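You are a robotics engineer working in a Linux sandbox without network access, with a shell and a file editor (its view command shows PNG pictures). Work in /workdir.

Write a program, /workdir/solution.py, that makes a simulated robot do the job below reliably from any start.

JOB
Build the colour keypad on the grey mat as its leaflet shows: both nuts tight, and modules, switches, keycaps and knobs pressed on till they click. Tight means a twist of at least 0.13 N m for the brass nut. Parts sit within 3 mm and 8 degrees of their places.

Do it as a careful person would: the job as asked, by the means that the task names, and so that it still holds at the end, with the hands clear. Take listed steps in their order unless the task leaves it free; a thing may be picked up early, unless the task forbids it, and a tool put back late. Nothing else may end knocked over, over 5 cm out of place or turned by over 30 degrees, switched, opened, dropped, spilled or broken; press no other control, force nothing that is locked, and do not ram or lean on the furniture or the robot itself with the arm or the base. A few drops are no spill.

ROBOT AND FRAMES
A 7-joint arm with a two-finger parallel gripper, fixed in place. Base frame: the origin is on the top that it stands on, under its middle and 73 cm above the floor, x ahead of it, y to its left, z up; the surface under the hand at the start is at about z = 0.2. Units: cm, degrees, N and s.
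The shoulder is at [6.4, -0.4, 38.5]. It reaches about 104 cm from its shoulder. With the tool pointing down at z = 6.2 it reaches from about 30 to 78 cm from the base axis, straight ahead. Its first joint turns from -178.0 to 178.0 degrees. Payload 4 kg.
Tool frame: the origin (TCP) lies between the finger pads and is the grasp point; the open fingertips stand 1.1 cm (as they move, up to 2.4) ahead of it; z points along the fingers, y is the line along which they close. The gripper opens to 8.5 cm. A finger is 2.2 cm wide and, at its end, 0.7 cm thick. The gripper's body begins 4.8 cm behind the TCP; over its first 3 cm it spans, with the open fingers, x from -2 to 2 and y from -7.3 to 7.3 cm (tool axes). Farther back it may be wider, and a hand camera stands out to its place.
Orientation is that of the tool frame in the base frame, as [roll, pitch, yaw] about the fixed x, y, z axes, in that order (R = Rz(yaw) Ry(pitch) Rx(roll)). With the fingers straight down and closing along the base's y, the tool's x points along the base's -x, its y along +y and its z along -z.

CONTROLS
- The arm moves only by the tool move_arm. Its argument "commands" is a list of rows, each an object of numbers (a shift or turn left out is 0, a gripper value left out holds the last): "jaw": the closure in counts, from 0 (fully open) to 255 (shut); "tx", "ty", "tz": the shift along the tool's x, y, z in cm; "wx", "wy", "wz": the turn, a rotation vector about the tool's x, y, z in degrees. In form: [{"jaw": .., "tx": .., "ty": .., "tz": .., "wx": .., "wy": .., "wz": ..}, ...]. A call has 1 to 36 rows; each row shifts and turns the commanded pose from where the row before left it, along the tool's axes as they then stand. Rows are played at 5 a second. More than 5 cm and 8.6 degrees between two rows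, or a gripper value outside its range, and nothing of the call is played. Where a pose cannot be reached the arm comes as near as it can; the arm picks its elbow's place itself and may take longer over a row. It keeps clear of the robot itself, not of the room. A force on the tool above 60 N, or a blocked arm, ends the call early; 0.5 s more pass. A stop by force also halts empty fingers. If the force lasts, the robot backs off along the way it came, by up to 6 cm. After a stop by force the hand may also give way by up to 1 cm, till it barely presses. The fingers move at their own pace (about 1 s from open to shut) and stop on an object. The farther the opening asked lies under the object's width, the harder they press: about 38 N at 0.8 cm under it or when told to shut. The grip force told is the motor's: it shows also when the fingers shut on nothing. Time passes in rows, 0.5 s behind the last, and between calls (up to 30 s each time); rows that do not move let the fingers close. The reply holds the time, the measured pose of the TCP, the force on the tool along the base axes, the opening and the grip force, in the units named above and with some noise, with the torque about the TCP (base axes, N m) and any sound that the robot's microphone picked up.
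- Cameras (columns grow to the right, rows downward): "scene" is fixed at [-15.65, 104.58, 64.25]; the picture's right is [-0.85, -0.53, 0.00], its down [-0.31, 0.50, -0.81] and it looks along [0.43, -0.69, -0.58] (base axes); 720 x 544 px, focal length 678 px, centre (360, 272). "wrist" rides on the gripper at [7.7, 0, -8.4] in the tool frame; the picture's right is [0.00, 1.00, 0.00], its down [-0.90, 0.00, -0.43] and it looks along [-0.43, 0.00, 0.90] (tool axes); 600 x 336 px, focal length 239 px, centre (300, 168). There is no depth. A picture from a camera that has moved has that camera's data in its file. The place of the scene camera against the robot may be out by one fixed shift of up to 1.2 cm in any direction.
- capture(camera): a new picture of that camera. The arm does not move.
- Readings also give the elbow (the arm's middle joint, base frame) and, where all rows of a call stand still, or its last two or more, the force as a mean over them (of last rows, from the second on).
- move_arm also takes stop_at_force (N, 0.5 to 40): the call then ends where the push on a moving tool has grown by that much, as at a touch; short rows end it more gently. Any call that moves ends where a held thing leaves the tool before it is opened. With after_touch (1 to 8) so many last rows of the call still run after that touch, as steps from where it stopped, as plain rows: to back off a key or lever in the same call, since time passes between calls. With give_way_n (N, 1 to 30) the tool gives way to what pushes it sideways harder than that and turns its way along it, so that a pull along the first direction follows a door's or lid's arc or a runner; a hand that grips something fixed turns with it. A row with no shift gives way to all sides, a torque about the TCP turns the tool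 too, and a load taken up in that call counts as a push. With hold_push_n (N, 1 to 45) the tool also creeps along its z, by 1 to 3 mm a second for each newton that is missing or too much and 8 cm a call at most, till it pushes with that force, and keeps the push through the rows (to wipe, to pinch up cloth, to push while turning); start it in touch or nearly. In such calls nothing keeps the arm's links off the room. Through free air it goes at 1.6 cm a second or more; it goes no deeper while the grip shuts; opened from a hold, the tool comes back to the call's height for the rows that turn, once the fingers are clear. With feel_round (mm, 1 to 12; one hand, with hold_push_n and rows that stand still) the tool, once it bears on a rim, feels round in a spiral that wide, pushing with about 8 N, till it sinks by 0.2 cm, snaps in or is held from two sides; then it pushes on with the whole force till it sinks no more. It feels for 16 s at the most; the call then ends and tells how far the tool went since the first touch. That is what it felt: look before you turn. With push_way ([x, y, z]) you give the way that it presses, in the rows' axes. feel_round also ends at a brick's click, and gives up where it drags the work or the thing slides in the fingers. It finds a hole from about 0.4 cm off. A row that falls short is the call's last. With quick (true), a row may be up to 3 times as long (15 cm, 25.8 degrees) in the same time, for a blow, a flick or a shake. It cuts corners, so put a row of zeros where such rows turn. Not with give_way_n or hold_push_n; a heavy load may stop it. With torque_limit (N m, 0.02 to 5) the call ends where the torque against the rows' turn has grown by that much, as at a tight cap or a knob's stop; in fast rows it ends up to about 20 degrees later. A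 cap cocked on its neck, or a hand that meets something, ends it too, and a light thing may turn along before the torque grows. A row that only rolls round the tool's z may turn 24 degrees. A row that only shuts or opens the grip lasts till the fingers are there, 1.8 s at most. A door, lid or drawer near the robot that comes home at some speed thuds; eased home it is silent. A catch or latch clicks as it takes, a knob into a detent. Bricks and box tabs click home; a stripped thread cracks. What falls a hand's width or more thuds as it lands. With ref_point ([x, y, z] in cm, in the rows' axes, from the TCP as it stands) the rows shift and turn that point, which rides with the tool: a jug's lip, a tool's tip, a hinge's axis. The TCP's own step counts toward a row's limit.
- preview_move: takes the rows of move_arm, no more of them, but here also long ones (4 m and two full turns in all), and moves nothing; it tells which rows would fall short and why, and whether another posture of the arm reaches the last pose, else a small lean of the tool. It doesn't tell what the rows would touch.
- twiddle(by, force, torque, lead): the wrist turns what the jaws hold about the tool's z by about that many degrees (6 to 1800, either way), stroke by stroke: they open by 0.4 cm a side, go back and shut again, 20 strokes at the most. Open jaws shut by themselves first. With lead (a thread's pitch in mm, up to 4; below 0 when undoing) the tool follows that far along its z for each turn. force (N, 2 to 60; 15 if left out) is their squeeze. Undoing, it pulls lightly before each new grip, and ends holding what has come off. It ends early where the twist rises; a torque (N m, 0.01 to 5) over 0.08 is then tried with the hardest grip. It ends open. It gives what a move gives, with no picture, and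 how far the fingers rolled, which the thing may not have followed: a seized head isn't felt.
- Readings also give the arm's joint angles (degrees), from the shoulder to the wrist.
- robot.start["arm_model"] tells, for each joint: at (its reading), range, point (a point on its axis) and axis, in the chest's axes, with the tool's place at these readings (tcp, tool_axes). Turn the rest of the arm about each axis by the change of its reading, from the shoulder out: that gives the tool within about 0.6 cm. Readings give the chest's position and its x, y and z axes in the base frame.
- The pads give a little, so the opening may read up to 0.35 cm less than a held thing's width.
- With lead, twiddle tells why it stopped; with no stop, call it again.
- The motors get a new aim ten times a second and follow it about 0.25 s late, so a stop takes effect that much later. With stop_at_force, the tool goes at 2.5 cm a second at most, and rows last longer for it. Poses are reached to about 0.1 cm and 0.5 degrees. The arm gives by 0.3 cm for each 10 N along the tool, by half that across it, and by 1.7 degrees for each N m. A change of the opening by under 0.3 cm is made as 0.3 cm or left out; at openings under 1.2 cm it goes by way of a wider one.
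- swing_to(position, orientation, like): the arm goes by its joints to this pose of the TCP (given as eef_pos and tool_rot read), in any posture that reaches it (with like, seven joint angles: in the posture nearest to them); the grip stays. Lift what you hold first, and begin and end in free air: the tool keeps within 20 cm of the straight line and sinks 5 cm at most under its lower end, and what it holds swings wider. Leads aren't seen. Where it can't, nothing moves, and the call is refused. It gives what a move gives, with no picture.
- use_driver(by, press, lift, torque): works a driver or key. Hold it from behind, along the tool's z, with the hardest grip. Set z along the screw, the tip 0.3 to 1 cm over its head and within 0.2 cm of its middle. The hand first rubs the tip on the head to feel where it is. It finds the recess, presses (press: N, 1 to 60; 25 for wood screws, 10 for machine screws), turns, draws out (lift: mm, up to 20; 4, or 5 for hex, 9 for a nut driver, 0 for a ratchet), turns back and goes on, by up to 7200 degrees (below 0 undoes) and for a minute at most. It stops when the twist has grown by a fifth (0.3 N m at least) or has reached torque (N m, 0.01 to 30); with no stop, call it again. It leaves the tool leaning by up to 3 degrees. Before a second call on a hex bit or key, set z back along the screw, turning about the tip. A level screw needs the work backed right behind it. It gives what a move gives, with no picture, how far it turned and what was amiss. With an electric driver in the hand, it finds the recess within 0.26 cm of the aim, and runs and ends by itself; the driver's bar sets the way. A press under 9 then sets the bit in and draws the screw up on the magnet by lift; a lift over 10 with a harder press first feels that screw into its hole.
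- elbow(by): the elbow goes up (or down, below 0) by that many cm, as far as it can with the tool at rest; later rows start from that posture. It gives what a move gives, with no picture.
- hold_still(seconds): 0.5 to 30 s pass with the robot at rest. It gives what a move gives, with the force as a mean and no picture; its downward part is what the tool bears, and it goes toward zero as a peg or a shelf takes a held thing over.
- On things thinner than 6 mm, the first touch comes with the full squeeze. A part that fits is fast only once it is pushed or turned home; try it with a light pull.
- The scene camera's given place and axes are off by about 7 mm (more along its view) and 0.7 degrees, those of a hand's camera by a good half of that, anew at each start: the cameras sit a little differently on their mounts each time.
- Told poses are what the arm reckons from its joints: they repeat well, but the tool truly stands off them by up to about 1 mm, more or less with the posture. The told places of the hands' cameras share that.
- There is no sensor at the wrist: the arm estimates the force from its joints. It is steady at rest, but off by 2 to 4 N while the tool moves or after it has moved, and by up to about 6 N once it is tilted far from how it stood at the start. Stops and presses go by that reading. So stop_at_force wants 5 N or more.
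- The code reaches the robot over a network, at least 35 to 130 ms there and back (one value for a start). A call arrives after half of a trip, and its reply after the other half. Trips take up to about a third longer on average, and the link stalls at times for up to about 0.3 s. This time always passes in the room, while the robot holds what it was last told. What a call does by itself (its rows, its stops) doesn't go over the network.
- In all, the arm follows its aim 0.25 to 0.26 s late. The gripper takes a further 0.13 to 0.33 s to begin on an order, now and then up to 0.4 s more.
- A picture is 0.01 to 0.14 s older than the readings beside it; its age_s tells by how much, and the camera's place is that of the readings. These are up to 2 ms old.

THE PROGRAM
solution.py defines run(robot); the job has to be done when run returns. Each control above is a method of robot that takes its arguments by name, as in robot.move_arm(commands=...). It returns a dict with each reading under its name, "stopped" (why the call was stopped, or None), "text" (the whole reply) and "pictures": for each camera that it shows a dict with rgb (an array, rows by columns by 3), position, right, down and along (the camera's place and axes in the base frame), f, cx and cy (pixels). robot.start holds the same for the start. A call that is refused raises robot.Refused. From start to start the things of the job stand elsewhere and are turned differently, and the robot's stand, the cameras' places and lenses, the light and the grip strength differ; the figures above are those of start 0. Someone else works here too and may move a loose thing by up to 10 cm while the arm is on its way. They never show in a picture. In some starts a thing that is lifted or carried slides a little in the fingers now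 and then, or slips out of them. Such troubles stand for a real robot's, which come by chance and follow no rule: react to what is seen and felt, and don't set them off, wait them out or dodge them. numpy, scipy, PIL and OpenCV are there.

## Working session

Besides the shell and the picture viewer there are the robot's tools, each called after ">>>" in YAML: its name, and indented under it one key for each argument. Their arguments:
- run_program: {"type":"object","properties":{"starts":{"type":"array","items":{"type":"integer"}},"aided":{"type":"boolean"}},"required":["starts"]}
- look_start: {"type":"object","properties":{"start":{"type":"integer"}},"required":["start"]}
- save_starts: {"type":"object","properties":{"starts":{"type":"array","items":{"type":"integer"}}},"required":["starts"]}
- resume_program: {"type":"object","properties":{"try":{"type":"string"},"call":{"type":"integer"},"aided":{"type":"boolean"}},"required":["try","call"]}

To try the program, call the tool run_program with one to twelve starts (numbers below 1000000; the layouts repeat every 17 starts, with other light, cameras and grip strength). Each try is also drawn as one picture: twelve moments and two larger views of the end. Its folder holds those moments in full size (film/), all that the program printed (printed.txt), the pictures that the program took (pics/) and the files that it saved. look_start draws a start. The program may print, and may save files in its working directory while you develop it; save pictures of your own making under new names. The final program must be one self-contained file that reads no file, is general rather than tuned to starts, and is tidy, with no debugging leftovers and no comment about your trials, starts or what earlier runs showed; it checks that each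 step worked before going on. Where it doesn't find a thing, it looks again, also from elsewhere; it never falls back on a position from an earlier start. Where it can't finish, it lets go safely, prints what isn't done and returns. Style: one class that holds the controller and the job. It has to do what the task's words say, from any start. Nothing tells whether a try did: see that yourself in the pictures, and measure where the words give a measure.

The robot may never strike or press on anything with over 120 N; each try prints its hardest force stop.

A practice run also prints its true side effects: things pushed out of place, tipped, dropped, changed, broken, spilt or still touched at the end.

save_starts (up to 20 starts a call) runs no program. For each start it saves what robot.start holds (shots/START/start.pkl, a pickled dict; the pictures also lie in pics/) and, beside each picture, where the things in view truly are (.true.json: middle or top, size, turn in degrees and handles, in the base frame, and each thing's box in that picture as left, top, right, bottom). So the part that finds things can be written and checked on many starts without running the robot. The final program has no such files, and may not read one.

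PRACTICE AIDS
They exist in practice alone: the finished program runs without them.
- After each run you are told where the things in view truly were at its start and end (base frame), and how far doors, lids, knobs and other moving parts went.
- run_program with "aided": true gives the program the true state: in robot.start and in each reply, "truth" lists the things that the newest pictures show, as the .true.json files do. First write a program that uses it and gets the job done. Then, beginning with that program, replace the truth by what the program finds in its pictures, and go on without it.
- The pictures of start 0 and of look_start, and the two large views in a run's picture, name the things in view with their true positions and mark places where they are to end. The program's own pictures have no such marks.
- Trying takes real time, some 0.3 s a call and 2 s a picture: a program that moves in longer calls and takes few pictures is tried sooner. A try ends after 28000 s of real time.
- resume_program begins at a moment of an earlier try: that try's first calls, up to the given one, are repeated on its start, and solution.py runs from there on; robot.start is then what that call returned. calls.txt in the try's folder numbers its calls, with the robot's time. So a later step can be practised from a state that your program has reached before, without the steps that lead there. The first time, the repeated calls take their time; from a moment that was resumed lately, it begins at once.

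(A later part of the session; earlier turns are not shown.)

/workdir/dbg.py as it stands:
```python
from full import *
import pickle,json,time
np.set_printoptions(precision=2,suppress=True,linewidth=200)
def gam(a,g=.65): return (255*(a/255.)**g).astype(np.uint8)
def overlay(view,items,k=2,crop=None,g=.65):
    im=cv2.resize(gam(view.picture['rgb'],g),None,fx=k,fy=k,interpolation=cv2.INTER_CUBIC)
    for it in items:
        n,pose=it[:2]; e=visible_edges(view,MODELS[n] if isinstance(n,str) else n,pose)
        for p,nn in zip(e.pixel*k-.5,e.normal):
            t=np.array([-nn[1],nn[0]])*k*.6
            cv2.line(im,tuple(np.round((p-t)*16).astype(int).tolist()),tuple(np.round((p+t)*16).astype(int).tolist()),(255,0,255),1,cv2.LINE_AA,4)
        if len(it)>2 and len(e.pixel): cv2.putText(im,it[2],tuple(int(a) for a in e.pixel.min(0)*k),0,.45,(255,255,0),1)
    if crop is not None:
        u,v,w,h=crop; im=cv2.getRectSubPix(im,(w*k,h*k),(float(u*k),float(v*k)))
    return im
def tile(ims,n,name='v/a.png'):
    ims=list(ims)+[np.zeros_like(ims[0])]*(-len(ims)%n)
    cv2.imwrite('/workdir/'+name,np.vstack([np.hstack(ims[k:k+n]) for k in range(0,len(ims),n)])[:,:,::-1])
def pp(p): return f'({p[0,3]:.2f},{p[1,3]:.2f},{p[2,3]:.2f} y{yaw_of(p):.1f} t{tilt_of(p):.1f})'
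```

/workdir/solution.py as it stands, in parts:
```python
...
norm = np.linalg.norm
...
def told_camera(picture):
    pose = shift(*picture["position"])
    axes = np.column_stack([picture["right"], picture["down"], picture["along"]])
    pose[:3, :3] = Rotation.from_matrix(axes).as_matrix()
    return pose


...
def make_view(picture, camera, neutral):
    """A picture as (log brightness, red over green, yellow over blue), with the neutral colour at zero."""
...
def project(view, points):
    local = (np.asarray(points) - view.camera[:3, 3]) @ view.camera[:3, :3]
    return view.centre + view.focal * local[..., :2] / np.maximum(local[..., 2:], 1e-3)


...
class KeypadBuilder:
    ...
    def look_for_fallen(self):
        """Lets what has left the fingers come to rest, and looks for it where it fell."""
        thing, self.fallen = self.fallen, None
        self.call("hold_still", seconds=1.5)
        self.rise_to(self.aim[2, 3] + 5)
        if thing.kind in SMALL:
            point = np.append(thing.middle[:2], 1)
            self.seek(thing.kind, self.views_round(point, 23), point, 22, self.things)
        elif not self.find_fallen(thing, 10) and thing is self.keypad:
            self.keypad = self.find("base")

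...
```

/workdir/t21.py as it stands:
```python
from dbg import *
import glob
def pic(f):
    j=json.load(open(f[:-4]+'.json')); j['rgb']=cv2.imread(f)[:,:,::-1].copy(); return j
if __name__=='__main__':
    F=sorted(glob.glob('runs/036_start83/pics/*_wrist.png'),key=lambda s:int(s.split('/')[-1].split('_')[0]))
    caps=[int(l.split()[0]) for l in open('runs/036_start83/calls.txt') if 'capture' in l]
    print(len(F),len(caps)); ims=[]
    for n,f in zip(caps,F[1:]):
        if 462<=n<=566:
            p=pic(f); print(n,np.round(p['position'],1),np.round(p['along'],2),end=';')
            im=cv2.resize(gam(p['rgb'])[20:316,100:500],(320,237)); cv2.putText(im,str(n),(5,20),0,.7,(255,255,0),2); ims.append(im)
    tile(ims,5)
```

>>> run_program:
  starts: [84,85,86,87,88,89,90,91,92,93]

```text
start 84: the program ran to its end; ended at 1203 s after 524 calls; force stops 0; side effects: none; picture: runs/038_start84/film.png
truly, at the start (base frame, cm): keypad base middle [38.4, 8.1, 1.9], turned -133.0 degrees; keypad board middle [45.1, 0.6, 2.4], turned -135.0 degrees; switch plate middle [52.6, -6.0, 1.4], turned -135.0 degrees; brass nut middle [58.6, 17.7, 0.9], turned 42.0 degrees; brass nut middle [55.8, 21.0, 0.9], turned -147.0 degrees; radio module middle [59.3, 8.1, 0.9], turned 20.0 degrees; screen module middle [56.3, 12.3, 0.9], turned 126.0 degrees; key switch middle [67.1, 8.6, 1.1], turned 142.0 degrees; key switch middle [62.5, 11.4, 1.1], turned 97.0 degrees; key switch middle [53.3, 15.3, 1.1], turned -66.0 degrees; key switch middle [69.9, 13.5, 1.1], turned -170.0 degrees; key switch middle [71.6, 9.5, 1.1], turned -20.0 degrees; key switch middle [69.6, 5.5, 1.1], turned 110.0 degrees; red keycap middle [21.9, -12.0, 0.8], turned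 -109.0 degrees; green keycap middle [27.8, -10.8, 0.8], turned 161.0 degrees; blue keycap middle [34.6, -11.8, 0.8], turned 101.0 degrees
truly, at the end (base frame, cm): keypad base middle [45.6, 17.9, 1.9], turned -135.0 degrees; keypad board middle [45.6, 17.9, 2.9], turned -135.0 degrees; switch plate middle [45.7, 17.8, 2.5], turned -135.0 degrees; brass nut middle [53.2, 25.6, 3.4], turned 22.0 degrees; brass nut middle [38.0, 10.2, 3.4], turned -160.0 degrees; radio module middle [50.9, 23.2, 2.9], turned -134.0 degrees; screen module middle [48.5, 20.8, 2.9], turned -135.0 degrees; key switch middle [43.4, 13.3, 3.1], turned 136.0 degrees; key switch middle [47.3, 17.3, 3.1], turned 136.0 degrees; key switch middle [45.3, 15.3, 3.1], turned -45.0 degrees; key switch middle [45.1, 19.5, 3.1], turned -135.0 degrees; key switch middle [43.1, 17.5, 3.1], turned 45.0 degrees; key switch middle [41.2, 15.5, 3.1], turned 135.0 degrees; red keycap middle [47.3, 17.3, 4.1], turned -44.0 degrees; green keycap middle [45.3, 15.3, 4.1], turned -135.0 degrees; blue keycap middle [43.4, 13.3, 4.1], turned 135.0 degrees

start 85: the program ran to its end; ended at 1192 s after 512 calls; force stops 0; side effects: none; picture: runs/038_start85/film.png
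truly, at the start (base frame, cm): keypad base middle [22.7, 43.5, 1.9], turned -86.0 degrees; keypad board middle [32.1, 43.0, 2.4], turned -90.0 degrees; switch plate middle [41.4, 43.0, 1.4], turned -90.0 degrees; brass nut middle [33.7, 58.4, 0.9], turned -5.0 degrees; brass nut middle [15.2, 56.5, 0.9], turned -28.0 degrees; radio module middle [32.6, 71.2, 0.8], turned -76.0 degrees; screen module middle [18.3, 68.9, 0.9], turned -59.0 degrees; key switch middle [29.7, 66.0, 1.1], turned -73.0 degrees; key switch middle [23.7, 59.8, 1.1], turned 129.0 degrees; key switch middle [36.3, 63.1, 1.1], turned 24.0 degrees; key switch middle [28.8, 60.0, 1.1], turned 24.0 degrees; key switch middle [43.1, 65.5, 1.1], turned -143.0 degrees; key switch middle [25.7, 64.1, 1.1], turned 80.0 degrees; red keycap middle [40.2, 20.3, 0.8], turned 18.0 degrees; green keycap middle [36.8, 25.2, 0.8], turned -101.0 degrees; blue keycap middle [16.5, 20.0, 0.8], turned -89.0 degrees
truly, at the end (base frame, cm): keypad base middle [22.7, 43.5, 1.9], turned -86.0 degrees; keypad board middle [22.7, 43.4, 2.9], turned -86.0 degrees; switch plate middle [22.7, 43.5, 2.5], turned -86.0 degrees; brass nut middle [22.0, 54.3, 3.4], turned -21.0 degrees; brass nut middle [23.4, 32.8, 3.4], turned -41.0 degrees; radio module middle [22.2, 50.9, 2.9], turned -86.0 degrees; screen module middle [22.4, 47.5, 2.9], turned -86.0 degrees; key switch middle [21.1, 44.2, 3.1], turned -86.0 degrees; key switch middle [24.5, 38.8, 3.1], turned -176.0 degrees; key switch middle [21.2, 41.4, 3.1], turned 94.0 degrees; key switch middle [24.2, 44.4, 3.1], turned 94.0 degrees; key switch middle [21.4, 38.6, 3.1], turned -86.0 degrees; key switch middle [24.3, 41.6, 3.1], turned 94.0 degrees; red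 keycap middle [24.2, 44.4, 4.1], turned 94.0 degrees; green keycap middle [24.3, 41.6, 4.1], turned -86.0 degrees; blue keycap middle [24.5, 38.8, 4.1], turned 4.0 degrees

start 86: the program ran to its end; ended at 1311 s after 590 calls; force stops 0; side effects: none; picture: runs/038_start86/film.png
truly, at the start (base frame, cm): keypad base middle [21.1, -47.0, 1.9], turned -90.0 degrees; keypad board middle [34.7, -52.6, 2.4], turned -87.0 degrees; switch plate middle [41.4, -47.0, 1.4], turned -90.0 degrees; brass nut middle [26.9, -26.0, 0.9], turned -35.0 degrees; brass nut middle [30.5, -32.1, 0.9], turned 99.0 degrees; radio module middle [40.4, -26.0, 0.9], turned 146.0 degrees; screen module middle [34.9, -22.1, 0.9], turned -37.0 degrees; key switch middle [25.5, -31.7, 1.1], turned 2.0 degrees; key switch middle [27.6, -36.8, 1.1], turned -152.0 degrees; key switch middle [35.5, -35.1, 1.1], turned 33.0 degrees; key switch middle [42.3, -19.6, 1.1], turned 126.0 degrees; key switch middle [42.0, -31.3, 1.1], turned 5.0 degrees; key switch middle [14.6, -38.9, 1.0], turned 177.0 degrees; red keycap middle [42.9, -69.8, 0.8], turned 175.0 degrees; green keycap middle [32.4, -68.6, 0.8], turned -147.0 degrees; blue keycap middle [42.9, -63.2, 0.8], turned -59.0 degrees
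truly, at the end (base frame, cm): keypad base middle [21.2, -47.0, 1.9], turned -90.0 degrees; keypad board middle [21.1, -47.0, 2.9], turned -90.0 degrees; switch plate middle [21.1, -47.1, 2.5], turned -90.0 degrees; brass nut middle [21.2, -57.8, 3.4], turned -104.0 degrees; brass nut middle [21.1, -36.2, 3.4], turned 8.0 degrees; radio module middle [21.1, -39.5, 2.9], turned -90.0 degrees; screen module middle [21.1, -42.9, 2.9], turned -90.0 degrees; key switch middle [19.6, -46.3, 3.1], turned 0.0 degrees; key switch middle [22.7, -51.9, 3.1], turned 180.0 degrees; key switch middle [19.6, -49.1, 3.1], turned 90.0 degrees; key switch middle [22.7, -49.1, 3.1], turned 0.0 degrees; red keycap middle [22.7, -46.3, 4.1], turned 180.0 degrees; green keycap middle [22.7, -49.1, 4.1], turned 180.0 degrees; blue keycap middle [22.7, -51.9, 4.1], turned -90.0 degrees; yellow keycap middle [19.6, -46.3, 4.1], turned 0.0 degrees; white keycap middle [19.6, -49.1, 4.1], turned 0.0 degrees

start 87: the program ran to its end; ended at 1531 s after 586 calls; force stops 0; side effects: none; picture: runs/038_start87/film.png
truly, at the start (base frame, cm): keypad base middle [35.5, 19.1, 1.8], turned 98.0 degrees; keypad board middle [34.9, -11.8, 1.4], turned -116.0 degrees; switch plate middle [57.9, 5.6, 1.4], turned -135.0 degrees; brass nut middle [36.7, 37.9, 0.7], turned -88.0 degrees; brass nut middle [59.3, 18.5, 0.9], turned 146.0 degrees; radio module middle [57.3, 25.7, 0.9], turned -38.0 degrees; screen module middle [48.4, 28.4, 0.9], turned -84.0 degrees; key switch middle [67.0, 18.7, 1.1], turned 37.0 degrees; key switch middle [49.5, 12.1, 1.1], turned 167.0 degrees; key switch middle [58.7, 34.5, 1.1], turned 67.0 degrees; key switch middle [72.6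, 19.1, 1.1], turned 83.0 degrees; key switch middle [52.0, 22.4, 1.1], turned -74.0 degrees; key switch middle [81.1, 15.6, 0.9], turned 49.0 degrees; red keycap middle [29.7, 5.7, 0.8], turned -38.0 degrees; green keycap middle [42.1, 4.4, 0.8], turned -12.0 degrees; blue keycap middle [19.4, 5.7, 0.7], turned 5.0 degrees
truly, at the end (base frame, cm): keypad base middle [43.5, 22.9, 1.9], turned 45.0 degrees; keypad board middle [43.5, 23.0, 2.9], turned -135.0 degrees; switch plate middle [43.5, 23.0, 2.5], turned -135.0 degrees; brass nut middle [35.9, 15.3, 3.4], turned -135.0 degrees; brass nut middle [51.2, 30.6, 3.4], turned 111.0 degrees; radio module middle [48.8, 28.3, 2.9], turned -134.0 degrees; screen module middle [46.4, 25.9, 2.9], turned -134.0 degrees; key switch middle [43.2, 20.5, 3.1], turned 45.0 degrees; key switch middle [45.2, 22.4, 3.1], turned -135.0 degrees; key switch middle [43.0, 24.6, 3.1], turned 45.0 degrees; key switch middle [41.2, 18.5, 3.1], turned 135.0 degrees; key switch middle [41.0, 22.6, 3.1], turned -45.0 degrees; key switch middle [39.0, 20.7, 3.1], turned 45.0 degrees; red keycap middle [45.2, 22.4, 4.1], turned -45.0 degrees; green keycap middle [43.2, 20.5, 4.1], turned 45.0 degrees; blue keycap middle [41.2, 18.5, 4.1], turned 45.0 degrees

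start 88: the program ran to its end; ended at 1211 s after 527 calls; force stops 0; side effects: none; picture: runs/038_start88/film.png
truly, at the start (base frame, cm): keypad base middle [10.0, 44.3, 1.8], turned 24.0 degrees; keypad board middle [27.1, 43.0, 2.4], turned -90.0 degrees; switch plate middle [35.4, 42.3, 1.4], turned -91.0 degrees; brass nut middle [27.4, 59.6, 0.9], turned 82.0 degrees; brass nut middle [34.1, 68.6, 0.9], turned 135.0 degrees; radio module middle [21.7, 61.4, 0.9], turned -2.0 degrees; screen module middle [19.1, 68.2, 0.9], turned -40.0 degrees; key switch middle [12.5, 66.7, 1.1], turned 66.0 degrees; key switch middle [21.7, 55.4, 1.1], turned -173.0 degrees; key switch middle [40.2, 63.9, 1.1], turned 165.0 degrees; key switch middle [9.7, 70.8, 1.0], turned 61.0 degrees; key switch middle [12.2, 57.8, 1.1], turned 139.0 degrees; key switch middle [17.8, 61.3, 1.1], turned 104.0 degrees; red keycap middle [40.7, 15.4, 0.8], turned 150.0 degrees; green keycap middle [14.6, 32.5, 0.8], turned -26.0 degrees; blue keycap middle [21.7, 20.9, 0.8], turned -118.0 degrees
truly, at the end (base frame, cm): keypad base middle [15.1, 43.0, 1.9], turned 90.0 degrees; keypad board middle [15.1, 43.0, 2.9], turned -90.0 degrees; switch plate middle [15.1, 43.0, 2.5], turned -90.0 degrees; brass nut middle [15.1, 53.8, 3.4], turned 53.0 degrees; brass nut middle [15.2, 32.2, 3.4], turned 114.0 degrees; radio module middle [15.1, 50.5, 2.9], turned -90.0 degrees; screen module middle [15.1, 47.1, 2.9], turned -89.0 degrees; key switch middle [16.7, 43.8, 3.1], turned 90.0 degrees; key switch middle [13.6, 43.8, 3.1], turned -180.0 degrees; key switch middle [13.6, 41.0, 3.1], turned -180.0 degrees; key switch middle [13.6, 38.2, 3.1], turned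 90.0 degrees; key switch middle [16.7, 41.0, 3.1], turned -180.0 degrees; key switch middle [16.7, 38.2, 3.1], turned 90.0 degrees; red keycap middle [16.7, 43.8, 4.1], turned -180.0 degrees; green keycap middle [16.7, 41.0, 4.1], turned 1.0 degrees; blue keycap middle [16.7, 38.2, 4.1], turned -90.0 degrees

start 89: the program ran to its end; ended at 1237 s after 505 calls; force stops 0; side effects: none; picture: runs/038_start89/film.png
truly, at the start (base frame, cm): keypad base middle [45.3, 15.5, 1.9], turned -135.0 degrees; keypad board middle [53.9, 7.6, 2.4], turned -136.0 degrees; switch plate middle [59.7, 1.1, 1.4], turned -135.0 degrees; brass nut middle [62.4, 24.5, 0.9], turned 162.0 degrees; brass nut middle [45.1, 24.5, 0.8], turned 53.0 degrees; radio module middle [62.6, 32.5, 0.9], turned -10.0 degrees; screen module middle [74.8, 18.3, 0.9], turned -40.0 degrees; key switch middle [67.7, 19.5, 1.1], turned 75.0 degrees; key switch middle [59.5, 28.3, 1.1], turned 151.0 degrees; key switch middle [69.7, 24.1, 1.1], turned 129.0 degrees; key switch middle [52.8, 29.3, 1.1], turned 143.0 degrees; key switch middle [72.9, 12.4, 1.1], turned -34.0 degrees; key switch middle [65.5, 16.4, 1.1], turned 115.0 degrees; red keycap middle [36.6, -2.6, 0.8], turned -67.0 degrees; green keycap middle [33.7, 0.3, 0.8], turned -166.0 degrees; blue keycap middle [38.1, -10.4, 0.8], turned -105.0 degrees
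truly, at the end (base frame, cm): keypad base middle [45.3, 15.5, 1.9], turned -135.0 degrees; keypad board middle [45.3, 15.5, 2.9], turned -135.0 degrees; switch plate middle [45.3, 15.5, 2.5], turned -135.0 degrees; brass nut middle [52.9, 23.2, 3.4], turned 111.0 degrees; brass nut middle [37.7, 7.9, 3.4], turned 24.0 degrees; radio module middle [50.6, 20.8, 2.9], turned -135.0 degrees; screen module middle [48.2, 18.4, 2.9], turned 45.0 degrees; key switch middle [44.9, 12.9, 3.1], turned 45.0 degrees; key switch middle [44.7, 17.1, 3.1], turned 135.0 degrees; key switch middle [46.9, 14.9, 3.1], turned 135.0 degrees; key switch middle [40.8, 13.2, 3.1], turned 45.0 degrees; key switch middle [43.0, 11.0, 3.1], turned 135.0 degrees; red keycap middle [46.9, 14.9, 4.1], turned -45.0 degrees; green keycap middle [44.9, 12.9, 4.1], turned -135.0 degrees; blue keycap middle [43.0, 11.0, 4.1], turned -45.0 degrees; yellow keycap middle [44.7, 17.1, 4.1], turned -135.0 degrees

start 90: the program ran to its end; ended at 1313 s after 543 calls; force stops 0; side effects: none; picture: runs/038_start90/film.png
truly, at the start (base frame, cm): keypad base middle [37.4, -22.8, 1.9], turned -175.0 degrees; keypad board middle [38.0, -32.1, 2.4], turned 180.0 degrees; switch plate middle [38.1, -41.9, 1.4], turned 178.0 degrees; brass nut middle [52.8, -28.7, 0.9], turned 97.0 degrees; brass nut middle [59.3, -40.8, 0.9], turned -60.0 degrees; radio module middle [53.9, -14.1, 0.8], turned -107.0 degrees; screen module middle [59.1, -21.2, 0.9], turned -24.0 degrees; key switch middle [59.1, -16.5, 1.1], turned 47.0 degrees; key switch middle [54.2, -33.9, 1.1], turned 90.0 degrees; key switch middle [65.2, -28.5, 1.1], turned -95.0 degrees; key switch middle [44.7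, -15.5, 1.1], turned -89.0 degrees; key switch middle [61.9, -26.3, 1.1], turned 9.0 degrees; key switch middle [59.4, -32.7, 1.1], turned -12.0 degrees; red keycap middle [19.4, -37.8, 0.8], turned -81.0 degrees; green keycap middle [14.9, -44.2, 0.8], turned -11.0 degrees; blue keycap middle [17.8, -21.1, 0.8], turned -126.0 degrees
truly, at the end (base frame, cm): keypad base middle [37.4, -22.8, 1.9], turned -175.0 degrees; keypad board middle [37.4, -22.7, 2.9], turned -175.0 degrees; switch plate middle [37.3, -22.7, 2.5], turned -175.0 degrees; brass nut middle [48.1, -21.8, 3.4], turned 85.0 degrees; brass nut middle [26.6, -23.8, 3.4], turned -47.0 degrees; radio module middle [44.8, -22.1, 2.9], turned -175.0 degrees; screen module middle [41.4, -22.4, 2.9], turned 5.0 degrees; red keycap middle [38.2, -24.2, 4.1], turned 5.0 degrees; green keycap middle [35.4, -24.5, 4.1], turned 96.0 degrees; blue keycap middle [32.6, -24.7, 4.1], turned -85.0 degrees; yellow keycap middle [37.9, -21.1, 4.1], turned 96.0 degrees; white keycap middle [35.1, -21.4, 4.1], turned 95.0 degrees; purple keycap middle [32.4, -21.6, 4.1], turned 95.0 degrees; black knob middle [29.6, -25.0, 3.8], turned -90.0 degrees; black knob middle [29.3, -21.9, 3.8], turned -175.0 degrees; keypad leaflet middle [40.9, -57.5, 13.3], turned 179.0 degrees

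start 91: the program ran to its end; ended at 1211 s after 521 calls; force stops 0; side effects: none; picture: runs/038_start91/film.png
truly, at the start (base frame, cm): keypad base middle [45.5, 19.0, 1.9], turned 19.0 degrees; keypad board middle [56.0, 9.8, 2.4], turned -133.0 degrees; switch plate middle [59.7, 1.1, 1.4], turned -135.0 degrees; brass nut middle [71.5, 29.1, 0.8], turned -10.0 degrees; brass nut middle [61.3, 30.8, 0.9], turned -161.0 degrees; radio module middle [64.5, 24.7, 0.9], turned -171.0 degrees; screen module middle [60.3, 36.1, 0.9], turned 151.0 degrees; key switch middle [58.4, 28.0, 1.1], turned 42.0 degrees; key switch middle [55.3, 31.8, 1.1], turned 23.0 degrees; key switch middle [68.4, 13.0, 1.1], turned -150.0 degrees; key switch middle [80.3, 17.4, 1.1], turned 28.0 degrees; key switch middle [77.2, 19.4, 1.1], turned -122.0 degrees; key switch middle [75.6, 14.0, 1.1], turned 41.0 degrees; red keycap middle [34.3, -2.7, 0.8], turned -30.0 degrees; green keycap middle [45.1, -4.1, 0.8], turned 19.0 degrees; blue keycap middle [30.5, -4.8, 0.8], turned 170.0 degrees
truly, at the end (base frame, cm): keypad base middle [45.8, 18.1, 1.9], turned 45.0 degrees; keypad board middle [45.8, 18.1, 2.9], turned -135.0 degrees; switch plate middle [45.9, 18.1, 2.5], turned -135.0 degrees; brass nut middle [38.2, 10.5, 3.4], turned 123.0 degrees; brass nut middle [53.5, 25.7, 3.4], turned 171.0 degrees; radio module middle [51.1, 23.4, 2.9], turned -135.0 degrees; screen module middle [48.7, 21.0, 2.9], turned -135.0 degrees; key switch middle [47.5, 17.6, 3.1], turned 45.0 degrees; key switch middle [45.3, 19.8, 3.1], turned 45.0 degrees; red keycap middle [47.5, 17.6, 4.1], turned 45.0 degrees; green keycap middle [45.5, 15.6, 4.1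], turned 45.0 degrees; blue keycap middle [43.6, 13.6, 4.1], turned -135.0 degrees; yellow keycap middle [45.3, 19.8, 4.1], turned -135.0 degrees; white keycap middle [43.4, 17.8, 4.1], turned 45.0 degrees; purple keycap middle [41.4, 15.8, 4.1], turned 45.0 degrees; black knob middle [39.2, 13.6, 3.8], turned 171.0 degrees

start 92: the program ran to its end; ended at 1239 s after 500 calls; force stops 0; side effects: none; picture: runs/038_start92/film.png
truly, at the start (base frame, cm): keypad base middle [20.7, 42.2, 1.9], turned -91.0 degrees; keypad board middle [32.8, 38.7, 2.4], turned -90.0 degrees; switch plate middle [41.4, 43.0, 1.4], turned -90.0 degrees; brass nut middle [24.8, 61.4, 0.9], turned 119.0 degrees; brass nut middle [40.6, 59.9, 0.9], turned 165.0 degrees; radio module middle [20.2, 70.9, 0.8], turned 116.0 degrees; screen module middle [15.6, 62.5, 0.9], turned -32.0 degrees; key switch middle [30.8, 57.3, 1.1], turned -173.0 degrees; key switch middle [36.0, 66.0, 1.1], turned -170.0 degrees; key switch middle [35.2, 70.4, 1.1], turned 147.0 degrees; key switch middle [27.1, 56.2, 1.1], turned 95.0 degrees; key switch middle [34.1, 62.1, 1.1], turned -8.0 degrees; key switch middle [29.4, 63.0, 1.1], turned -171.0 degrees; red keycap middle [39.0, 25.7, 0.8], turned -33.0 degrees; green keycap middle [39.3, 21.2, 0.8], turned -109.0 degrees; blue keycap middle [21.4, 25.8, 0.8], turned 179.0 degrees
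truly, at the end (base frame, cm): keypad base middle [20.7, 42.2, 1.9], turned -92.0 degrees; keypad board middle [20.7, 42.1, 2.9], turned -92.0 degrees; switch plate middle [20.7, 42.1, 2.5], turned -92.0 degrees; brass nut middle [20.4, 31.4, 3.4], turned 99.0 degrees; brass nut middle [21.0, 52.9, 3.4], turned 117.0 degrees; radio module middle [20.9, 49.5, 2.9], turned -92.0 degrees; screen module middle [20.8, 46.2, 2.9], turned -92.0 degrees; key switch middle [19.2, 42.9, 3.1], turned 88.0 degrees; key switch middle [22.3, 42.8, 3.1], turned 178.0 degrees; red keycap middle [22.3, 42.8, 4.1], turned -2.0 degrees; green keycap middle [22.2, 40.0, 4.1], turned -2.0 degrees; blue keycap middle [22.1, 37.2, 4.1], turned 178.0 degrees; yellow keycap middle [19.2, 42.9, 4.1], turned -92.0 degrees; white keycap middle [19.1, 40.1, 4.1], turned -92.0 degrees; purple keycap middle [19.0, 37.3, 4.1], turned -2.0 degrees; black knob middle [19.0, 34.2, 3.8], turned -79.0 degrees

start 93: the program ran to its end; ended at 1195 s after 528 calls; force stops 0; side effects: none; picture: runs/038_start93/film.png
truly, at the start (base frame, cm): keypad base middle [17.4, -42.2, 1.9], turned 132.0 degrees; keypad board middle [11.1, -49.9, 2.4], turned 137.0 degrees; switch plate middle [7.3, -58.9, 1.4], turned 137.0 degrees; brass nut middle [23.0, -62.4, 0.9], turned 137.0 degrees; brass nut middle [36.2, -53.6, 0.9], turned -14.0 degrees; radio module middle [32.3, -64.3, 0.9], turned 79.0 degrees; screen module middle [26.9, -55.4, 0.9], turned 146.0 degrees; key switch middle [18.4, -72.8, 1.1], turned -156.0 degrees; key switch middle [18.0, -68.5, 1.1], turned 41.0 degrees; key switch middle [29.4, -60.6, 1.1], turned -93.0 degrees; key switch middle [24.6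, -66.8, 1.1], turned 13.0 degrees; key switch middle [29.1, -68.5, 1.1], turned 169.0 degrees; key switch middle [24.9, -74.2, 1.1], turned 83.0 degrees; red keycap middle [-4.1, -23.9, 0.6], turned 120.0 degrees; green keycap middle [-8.5, -40.6, 0.8], turned 63.0 degrees; blue keycap middle [1.2, -38.9, 0.8], turned -41.0 degrees
truly, at the end (base frame, cm): keypad base middle [17.4, -42.2, 1.9], turned 132.0 degrees; keypad board middle [17.4, -42.2, 2.9], turned 132.0 degrees; switch plate middle [17.4, -42.2, 2.5], turned 132.0 degrees; brass nut middle [24.6, -50.3, 3.4], turned 131.0 degrees; brass nut middle [10.2, -34.2, 3.4], turned -25.0 degrees; radio module middle [22.4, -47.8, 2.9], turned 131.0 degrees; screen module middle [20.1, -45.3, 2.9], turned 131.0 degrees; key switch middle [17.2, -39.7, 3.1], turned -138.0 degrees; key switch middle [13.0, -39.6, 3.1], turned 42.0 degrees; key switch middle [16.7, -43.8, 3.1], turned -49.0 degrees; key switch middle [14.9, -41.7, 3.1], turned 42.0 degrees; key switch middle [19.0, -41.8, 3.1], turned -138.0 degrees; key switch middle [15.3, -37.6, 3.1], turned 132.0 degrees; red keycap middle [16.7, -43.8, 4.1], turned 132.0 degrees; green keycap middle [14.9, -41.7, 4.1], turned 131.0 degrees; blue keycap middle [13.0, -39.6, 4.1], turned 42.0 degrees
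```

```bash
cd /workdir; for d in runs/038*; do echo $d: $(cat $d/printed.txt); done
```

```text
runs/038_start84:
runs/038_start85:
runs/038_start86:
runs/038_start87:
runs/038_start88:
runs/038_start89:
runs/038_start90:
runs/038_start91:
runs/038_start92:
runs/038_start93:
```

```bash
cd /workdir; ls runs/038_start89 runs/038_start89/film; grep -n '"screen"\|"radio"' src/b_models.py; sed -n 95,112p src/b_models.py; cat > t26.py <<'E'
from dbg import *
ims=[]
for s in range(84,94):
    im=cv2.imread(f'runs/038_start{s}/film.png')[620:980,640:1280,::-1].copy(); im=gam(im,.8); cv2.putText(im,str(s),(5,30),0,1,(0,255,255),2); ims.append(im)
tile(ims,3)
E
python3 t26.py; ls start0/pics
```

```text
runs/038_start89:
calls.txt
film
film.png
pics
printed.txt
solution.py

runs/038_start89/film:
00_0s.png
01_26s.png
02_52s.png
03_105s.png
04_132s.png
05_167s.png
06_370s.png
07_505s.png
08_687s.png
09_850s.png
10_1046s.png
11_1237s.png
70:SOCKETS = {"radio": -7.5, "screen": -4.1}
113:    "radio": model([block("navy", 1.9, 3.6, 0.7, 0.92), *radio_fittings("tin"), PLUG], 0.2,
115:    "screen": model([block("black", 1.9, 3.6, 0.7, 0.92), GLASS, PLUG], 0.2, glinting=model([*PIN_ROWS, GLASS], 0.2)),
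149:    "radio": part(360, 3.6, 0.52, 0.65, lump(1.9, 3.6, 1.3), (-0.08, -0.28), 0.34),
150:    "screen": part(180, 3.6, 0.52, 0.65, lump(1.9, 3.6, 1.3), (0.03, 0.03), 0.48),
158:TIPS = {"radio": (0, 50, -50, 90, -90, 122, -122, 180), "screen": (0, 50, 90, 122, 180),
                  + [block("dark", 19, 0.6, 1.0, 1.6, 0, y) for y in (-2, 2)]
                  + [solid("brass", disc(0.55, 1.45, x)) for x in STUDS]
                  + [solid("light", disc(0.2, 3.3, x)) for x in STUDS], 0.4),
    "board": model([solid("green", oblong(23.56, 5.8, 0.2))]
                   + [block(None, 20, 0.35, 0, 0.6, 0, y) for y in (-2.8, 2.8)]
                   + [solid("brass", disc(0.63, 0.6, x)) for x in STUDS]
                   + [solid("dark", disc(0.3, 0.6, x)) for x in STUDS]
                   + [block("bare", 1.55, 3.14, 0.2, 1.05, x) for x in SOCKETS.values()]
                   + [block("bare", 1.2, 1.2, 0.2, 0.62, *at) for at in SHAFTS]
                   + [solid("light", oblong(0.44, 0.4, 0.28, x, y - 0.38)) for x, y in KEYS.values()]
                   + [solid("bare", oblong(1.1, 0.44, 0.28, x, y + 0.32)) for x, y in KEYS.values()], 0.35),
    "plate": model([solid("light", oblong(23.6, 5.79, 0.3))]
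                   + [solid("dark", disc(0.3, 0.3, x)) for x in STUDS]
                   + [solid("dark", oblong(1.74, 3.32, 0.3, x)) for x in SOCKETS.values()]
                   + [solid("dark", oblong(1.4, 1.4, 0.3, *at)) for at in KEYS.values()]
                   + [solid("dark", disc(0.55, 0.3, *at)) for at in SHAFTS], 0.35),
    "nut": model([drum("brass", 1.06, 0.4, 1.4), solid("dark", disc(0.25, 1.4)),
                  drum("brass", 0.6, 0, 0.4), solid("dark", disc(0.29, 0))], 0.2),
000_scene.json
000_scene.png
000_wrist.json
000_wrist.png
```

View /workdir/v/a.png

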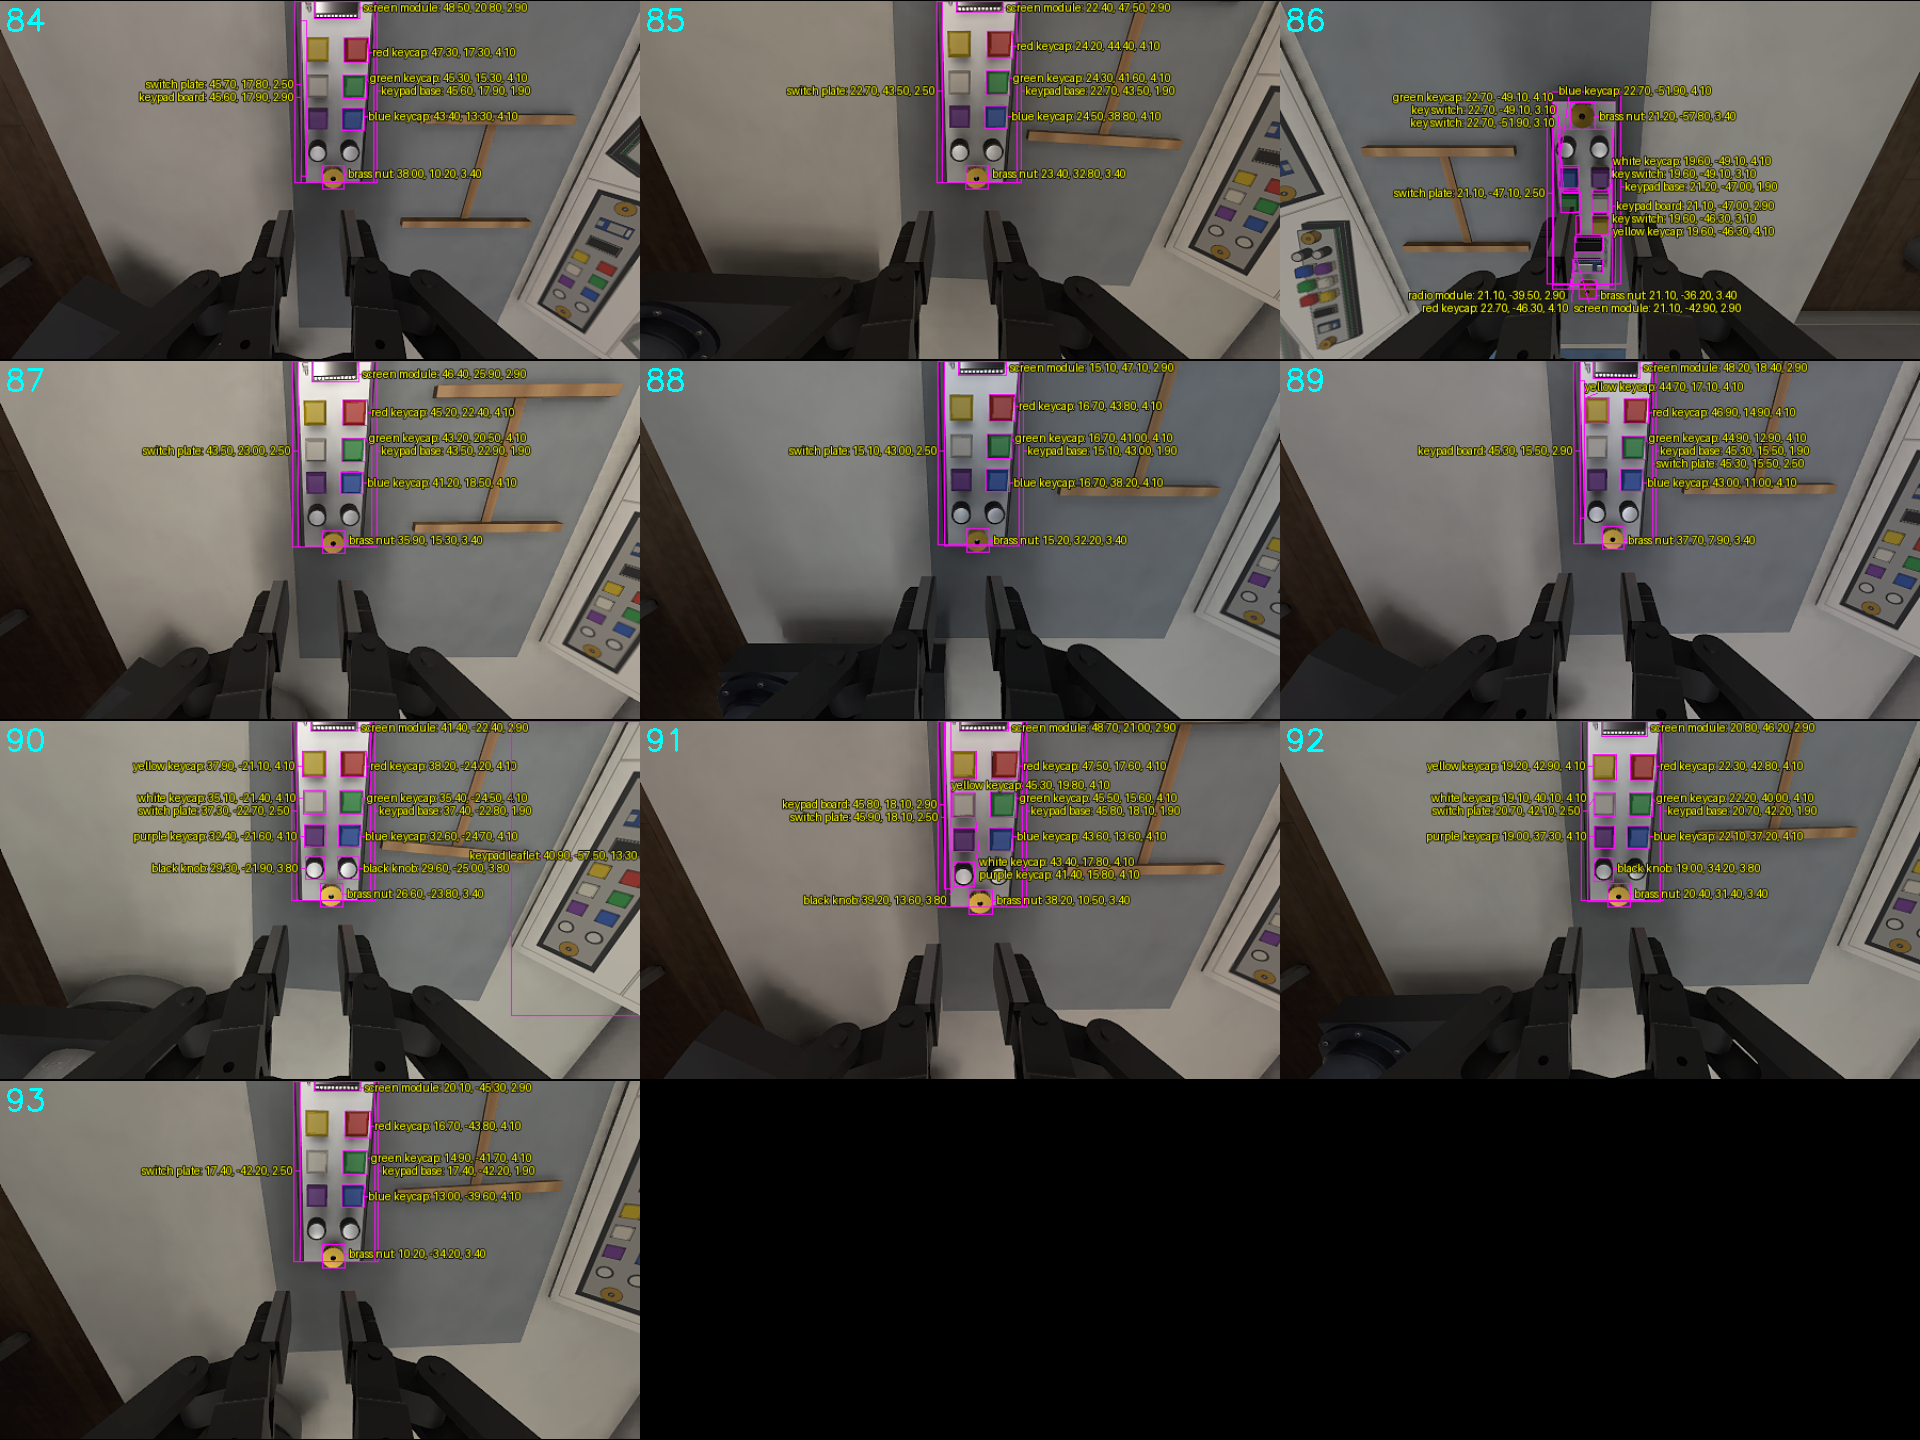

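```bash
cd /workdir; cmp solution.py runs/038_start84/solution.py && echo same; grep -n "hold_still" solution.py; for d in runs/037* runs/038*; do echo $d $(grep hold_still $d/calls.txt | tr '\n' ';'); done; sed -n '/def twiddle/,/def unscrew/p' solution.py; grep -n "TIGHT" solution.py | head -3; grep -n "trace\|open(\|truth\|pickle\|print(" solution.py
cat > t27.py <<'E'
from t21 import *
ims=[]
for s,at in ((84,(48.5,20.8)),(89,(48.2,18.4)),(90,(41.4,-22.4)),(91,(48.7,21.0))):
    F=sorted(glob.glob(f'runs/038_start{s}/pics/*_wrist.png'),key=lambda q:int(q.split('/')[-1].split('_')[0]))[-30:]
    best=None; pt=np.array([*at,3.4])
    for f in F:
        p=pic(f); v=make_view(p,told_camera(p),np.ones(3)*100); u=project(v,pt); d=norm(v.camera[:3,3]-pt)
        if 80<u[0]<520 and 40<u[1]<170 and (best is None or d<best[0]): best=(d,p,u)
    if best:
        im=cv2.resize(cv2.getRectSubPix(gam(best[1]['rgb']),(130,130),tuple(map(float,best[2]))),(390,390),interpolation=cv2.INTER_CUBIC); cv2.putText(im,str(s),(5,25),0,.9,(0,255,255),2); ims.append(im)
tile(ims,4)
for s in range(84,94):
    L=[l.split() for l in open(f'runs/038_start{s}/calls.txt')]
    caps=[int(l[0]) for l in L if 'capture' in l]
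    F=sorted(glob.glob(f'runs/038_start{s}/pics/*_wrist.png'),key=lambda q:int(q.split('/')[-1].split('_')[0]))[1:]
    for l in L:
        if 'hold_still' in l:
            n=int(l[0]); k=max(i for i,c in enumerate(caps) if c<n); print(s,n,l[1],F[k],F[k+1])
E
OMP_NUM_THREADS=1 python3 t27.py
```

```text
same
1499:        self.call("hold_still", seconds=1.5)
runs/037_start83
runs/037_start96
runs/038_start84
runs/038_start85
runs/038_start86
runs/038_start87
runs/038_start88
runs/038_start89
runs/038_start90
runs/038_start91
runs/038_start92
runs/038_start93
    def twiddle(self, by, torque):
        """Turns the nut; gives how far the fingers rolled, and whether the twist stopped them."""
        self.call("twiddle", by=by, force=15, torque=torque, lead=NUT_PITCH if by > 0 else -NUT_PITCH)
        self.aim, self.opening = self.tool(), self.state["grip_width"]
        rolled = abs(self.state["fingers rolled"])
        self.turned = max(0.0, self.turned + np.sign(by) * rolled)
        return rolled, "twist" in (self.state["stopped"] or "")

    def tighten(self, step):
        """Turns the nut till it is tight; tells whether it got so after running down its thread."""
        axis, firm = self.aim[:2, 3], 0
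        for _ in range(16):
            rolled, stopped = self.twiddle(40 if firm else 1800, TIGHT + 0.02 * bool(firm))
            if self.state["stopped"] and not stopped:
                raise Trouble("the fingers lost the nut")
            firm = firm + 1 if stopped else 0
            if firm > 3 or firm > 1 and rolled < 5:
                return self.turned > 0.6 * THREAD
            if self.turned > 1.6 * THREAD:
                return False
            self.settle(upright((*axis, self.nut_height(step)), heading_of(self.aim)))
        raise Trouble("the nut did not hold its twist")

    def unscrew(self):
731:TIGHT, NUT_PITCH, THREAD = 0.17, 0.7, 2100
1965:            rolled, stopped = self.twiddle(40 if firm else 1800, TIGHT + 0.02 * bool(firm))
1979:            self.twiddle(-900, 2 * TIGHT)
2061:            print(f"Stopped: {trouble}. Not done: {', '.join(step.kind for step in STEPS[len(self.done):])}.")
```

View /workdir/v/a.png

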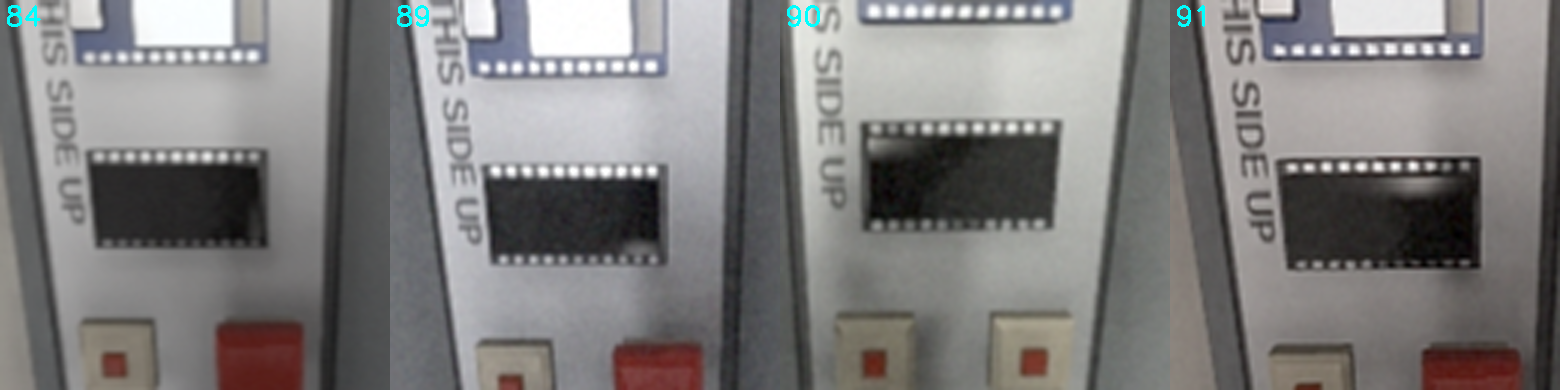

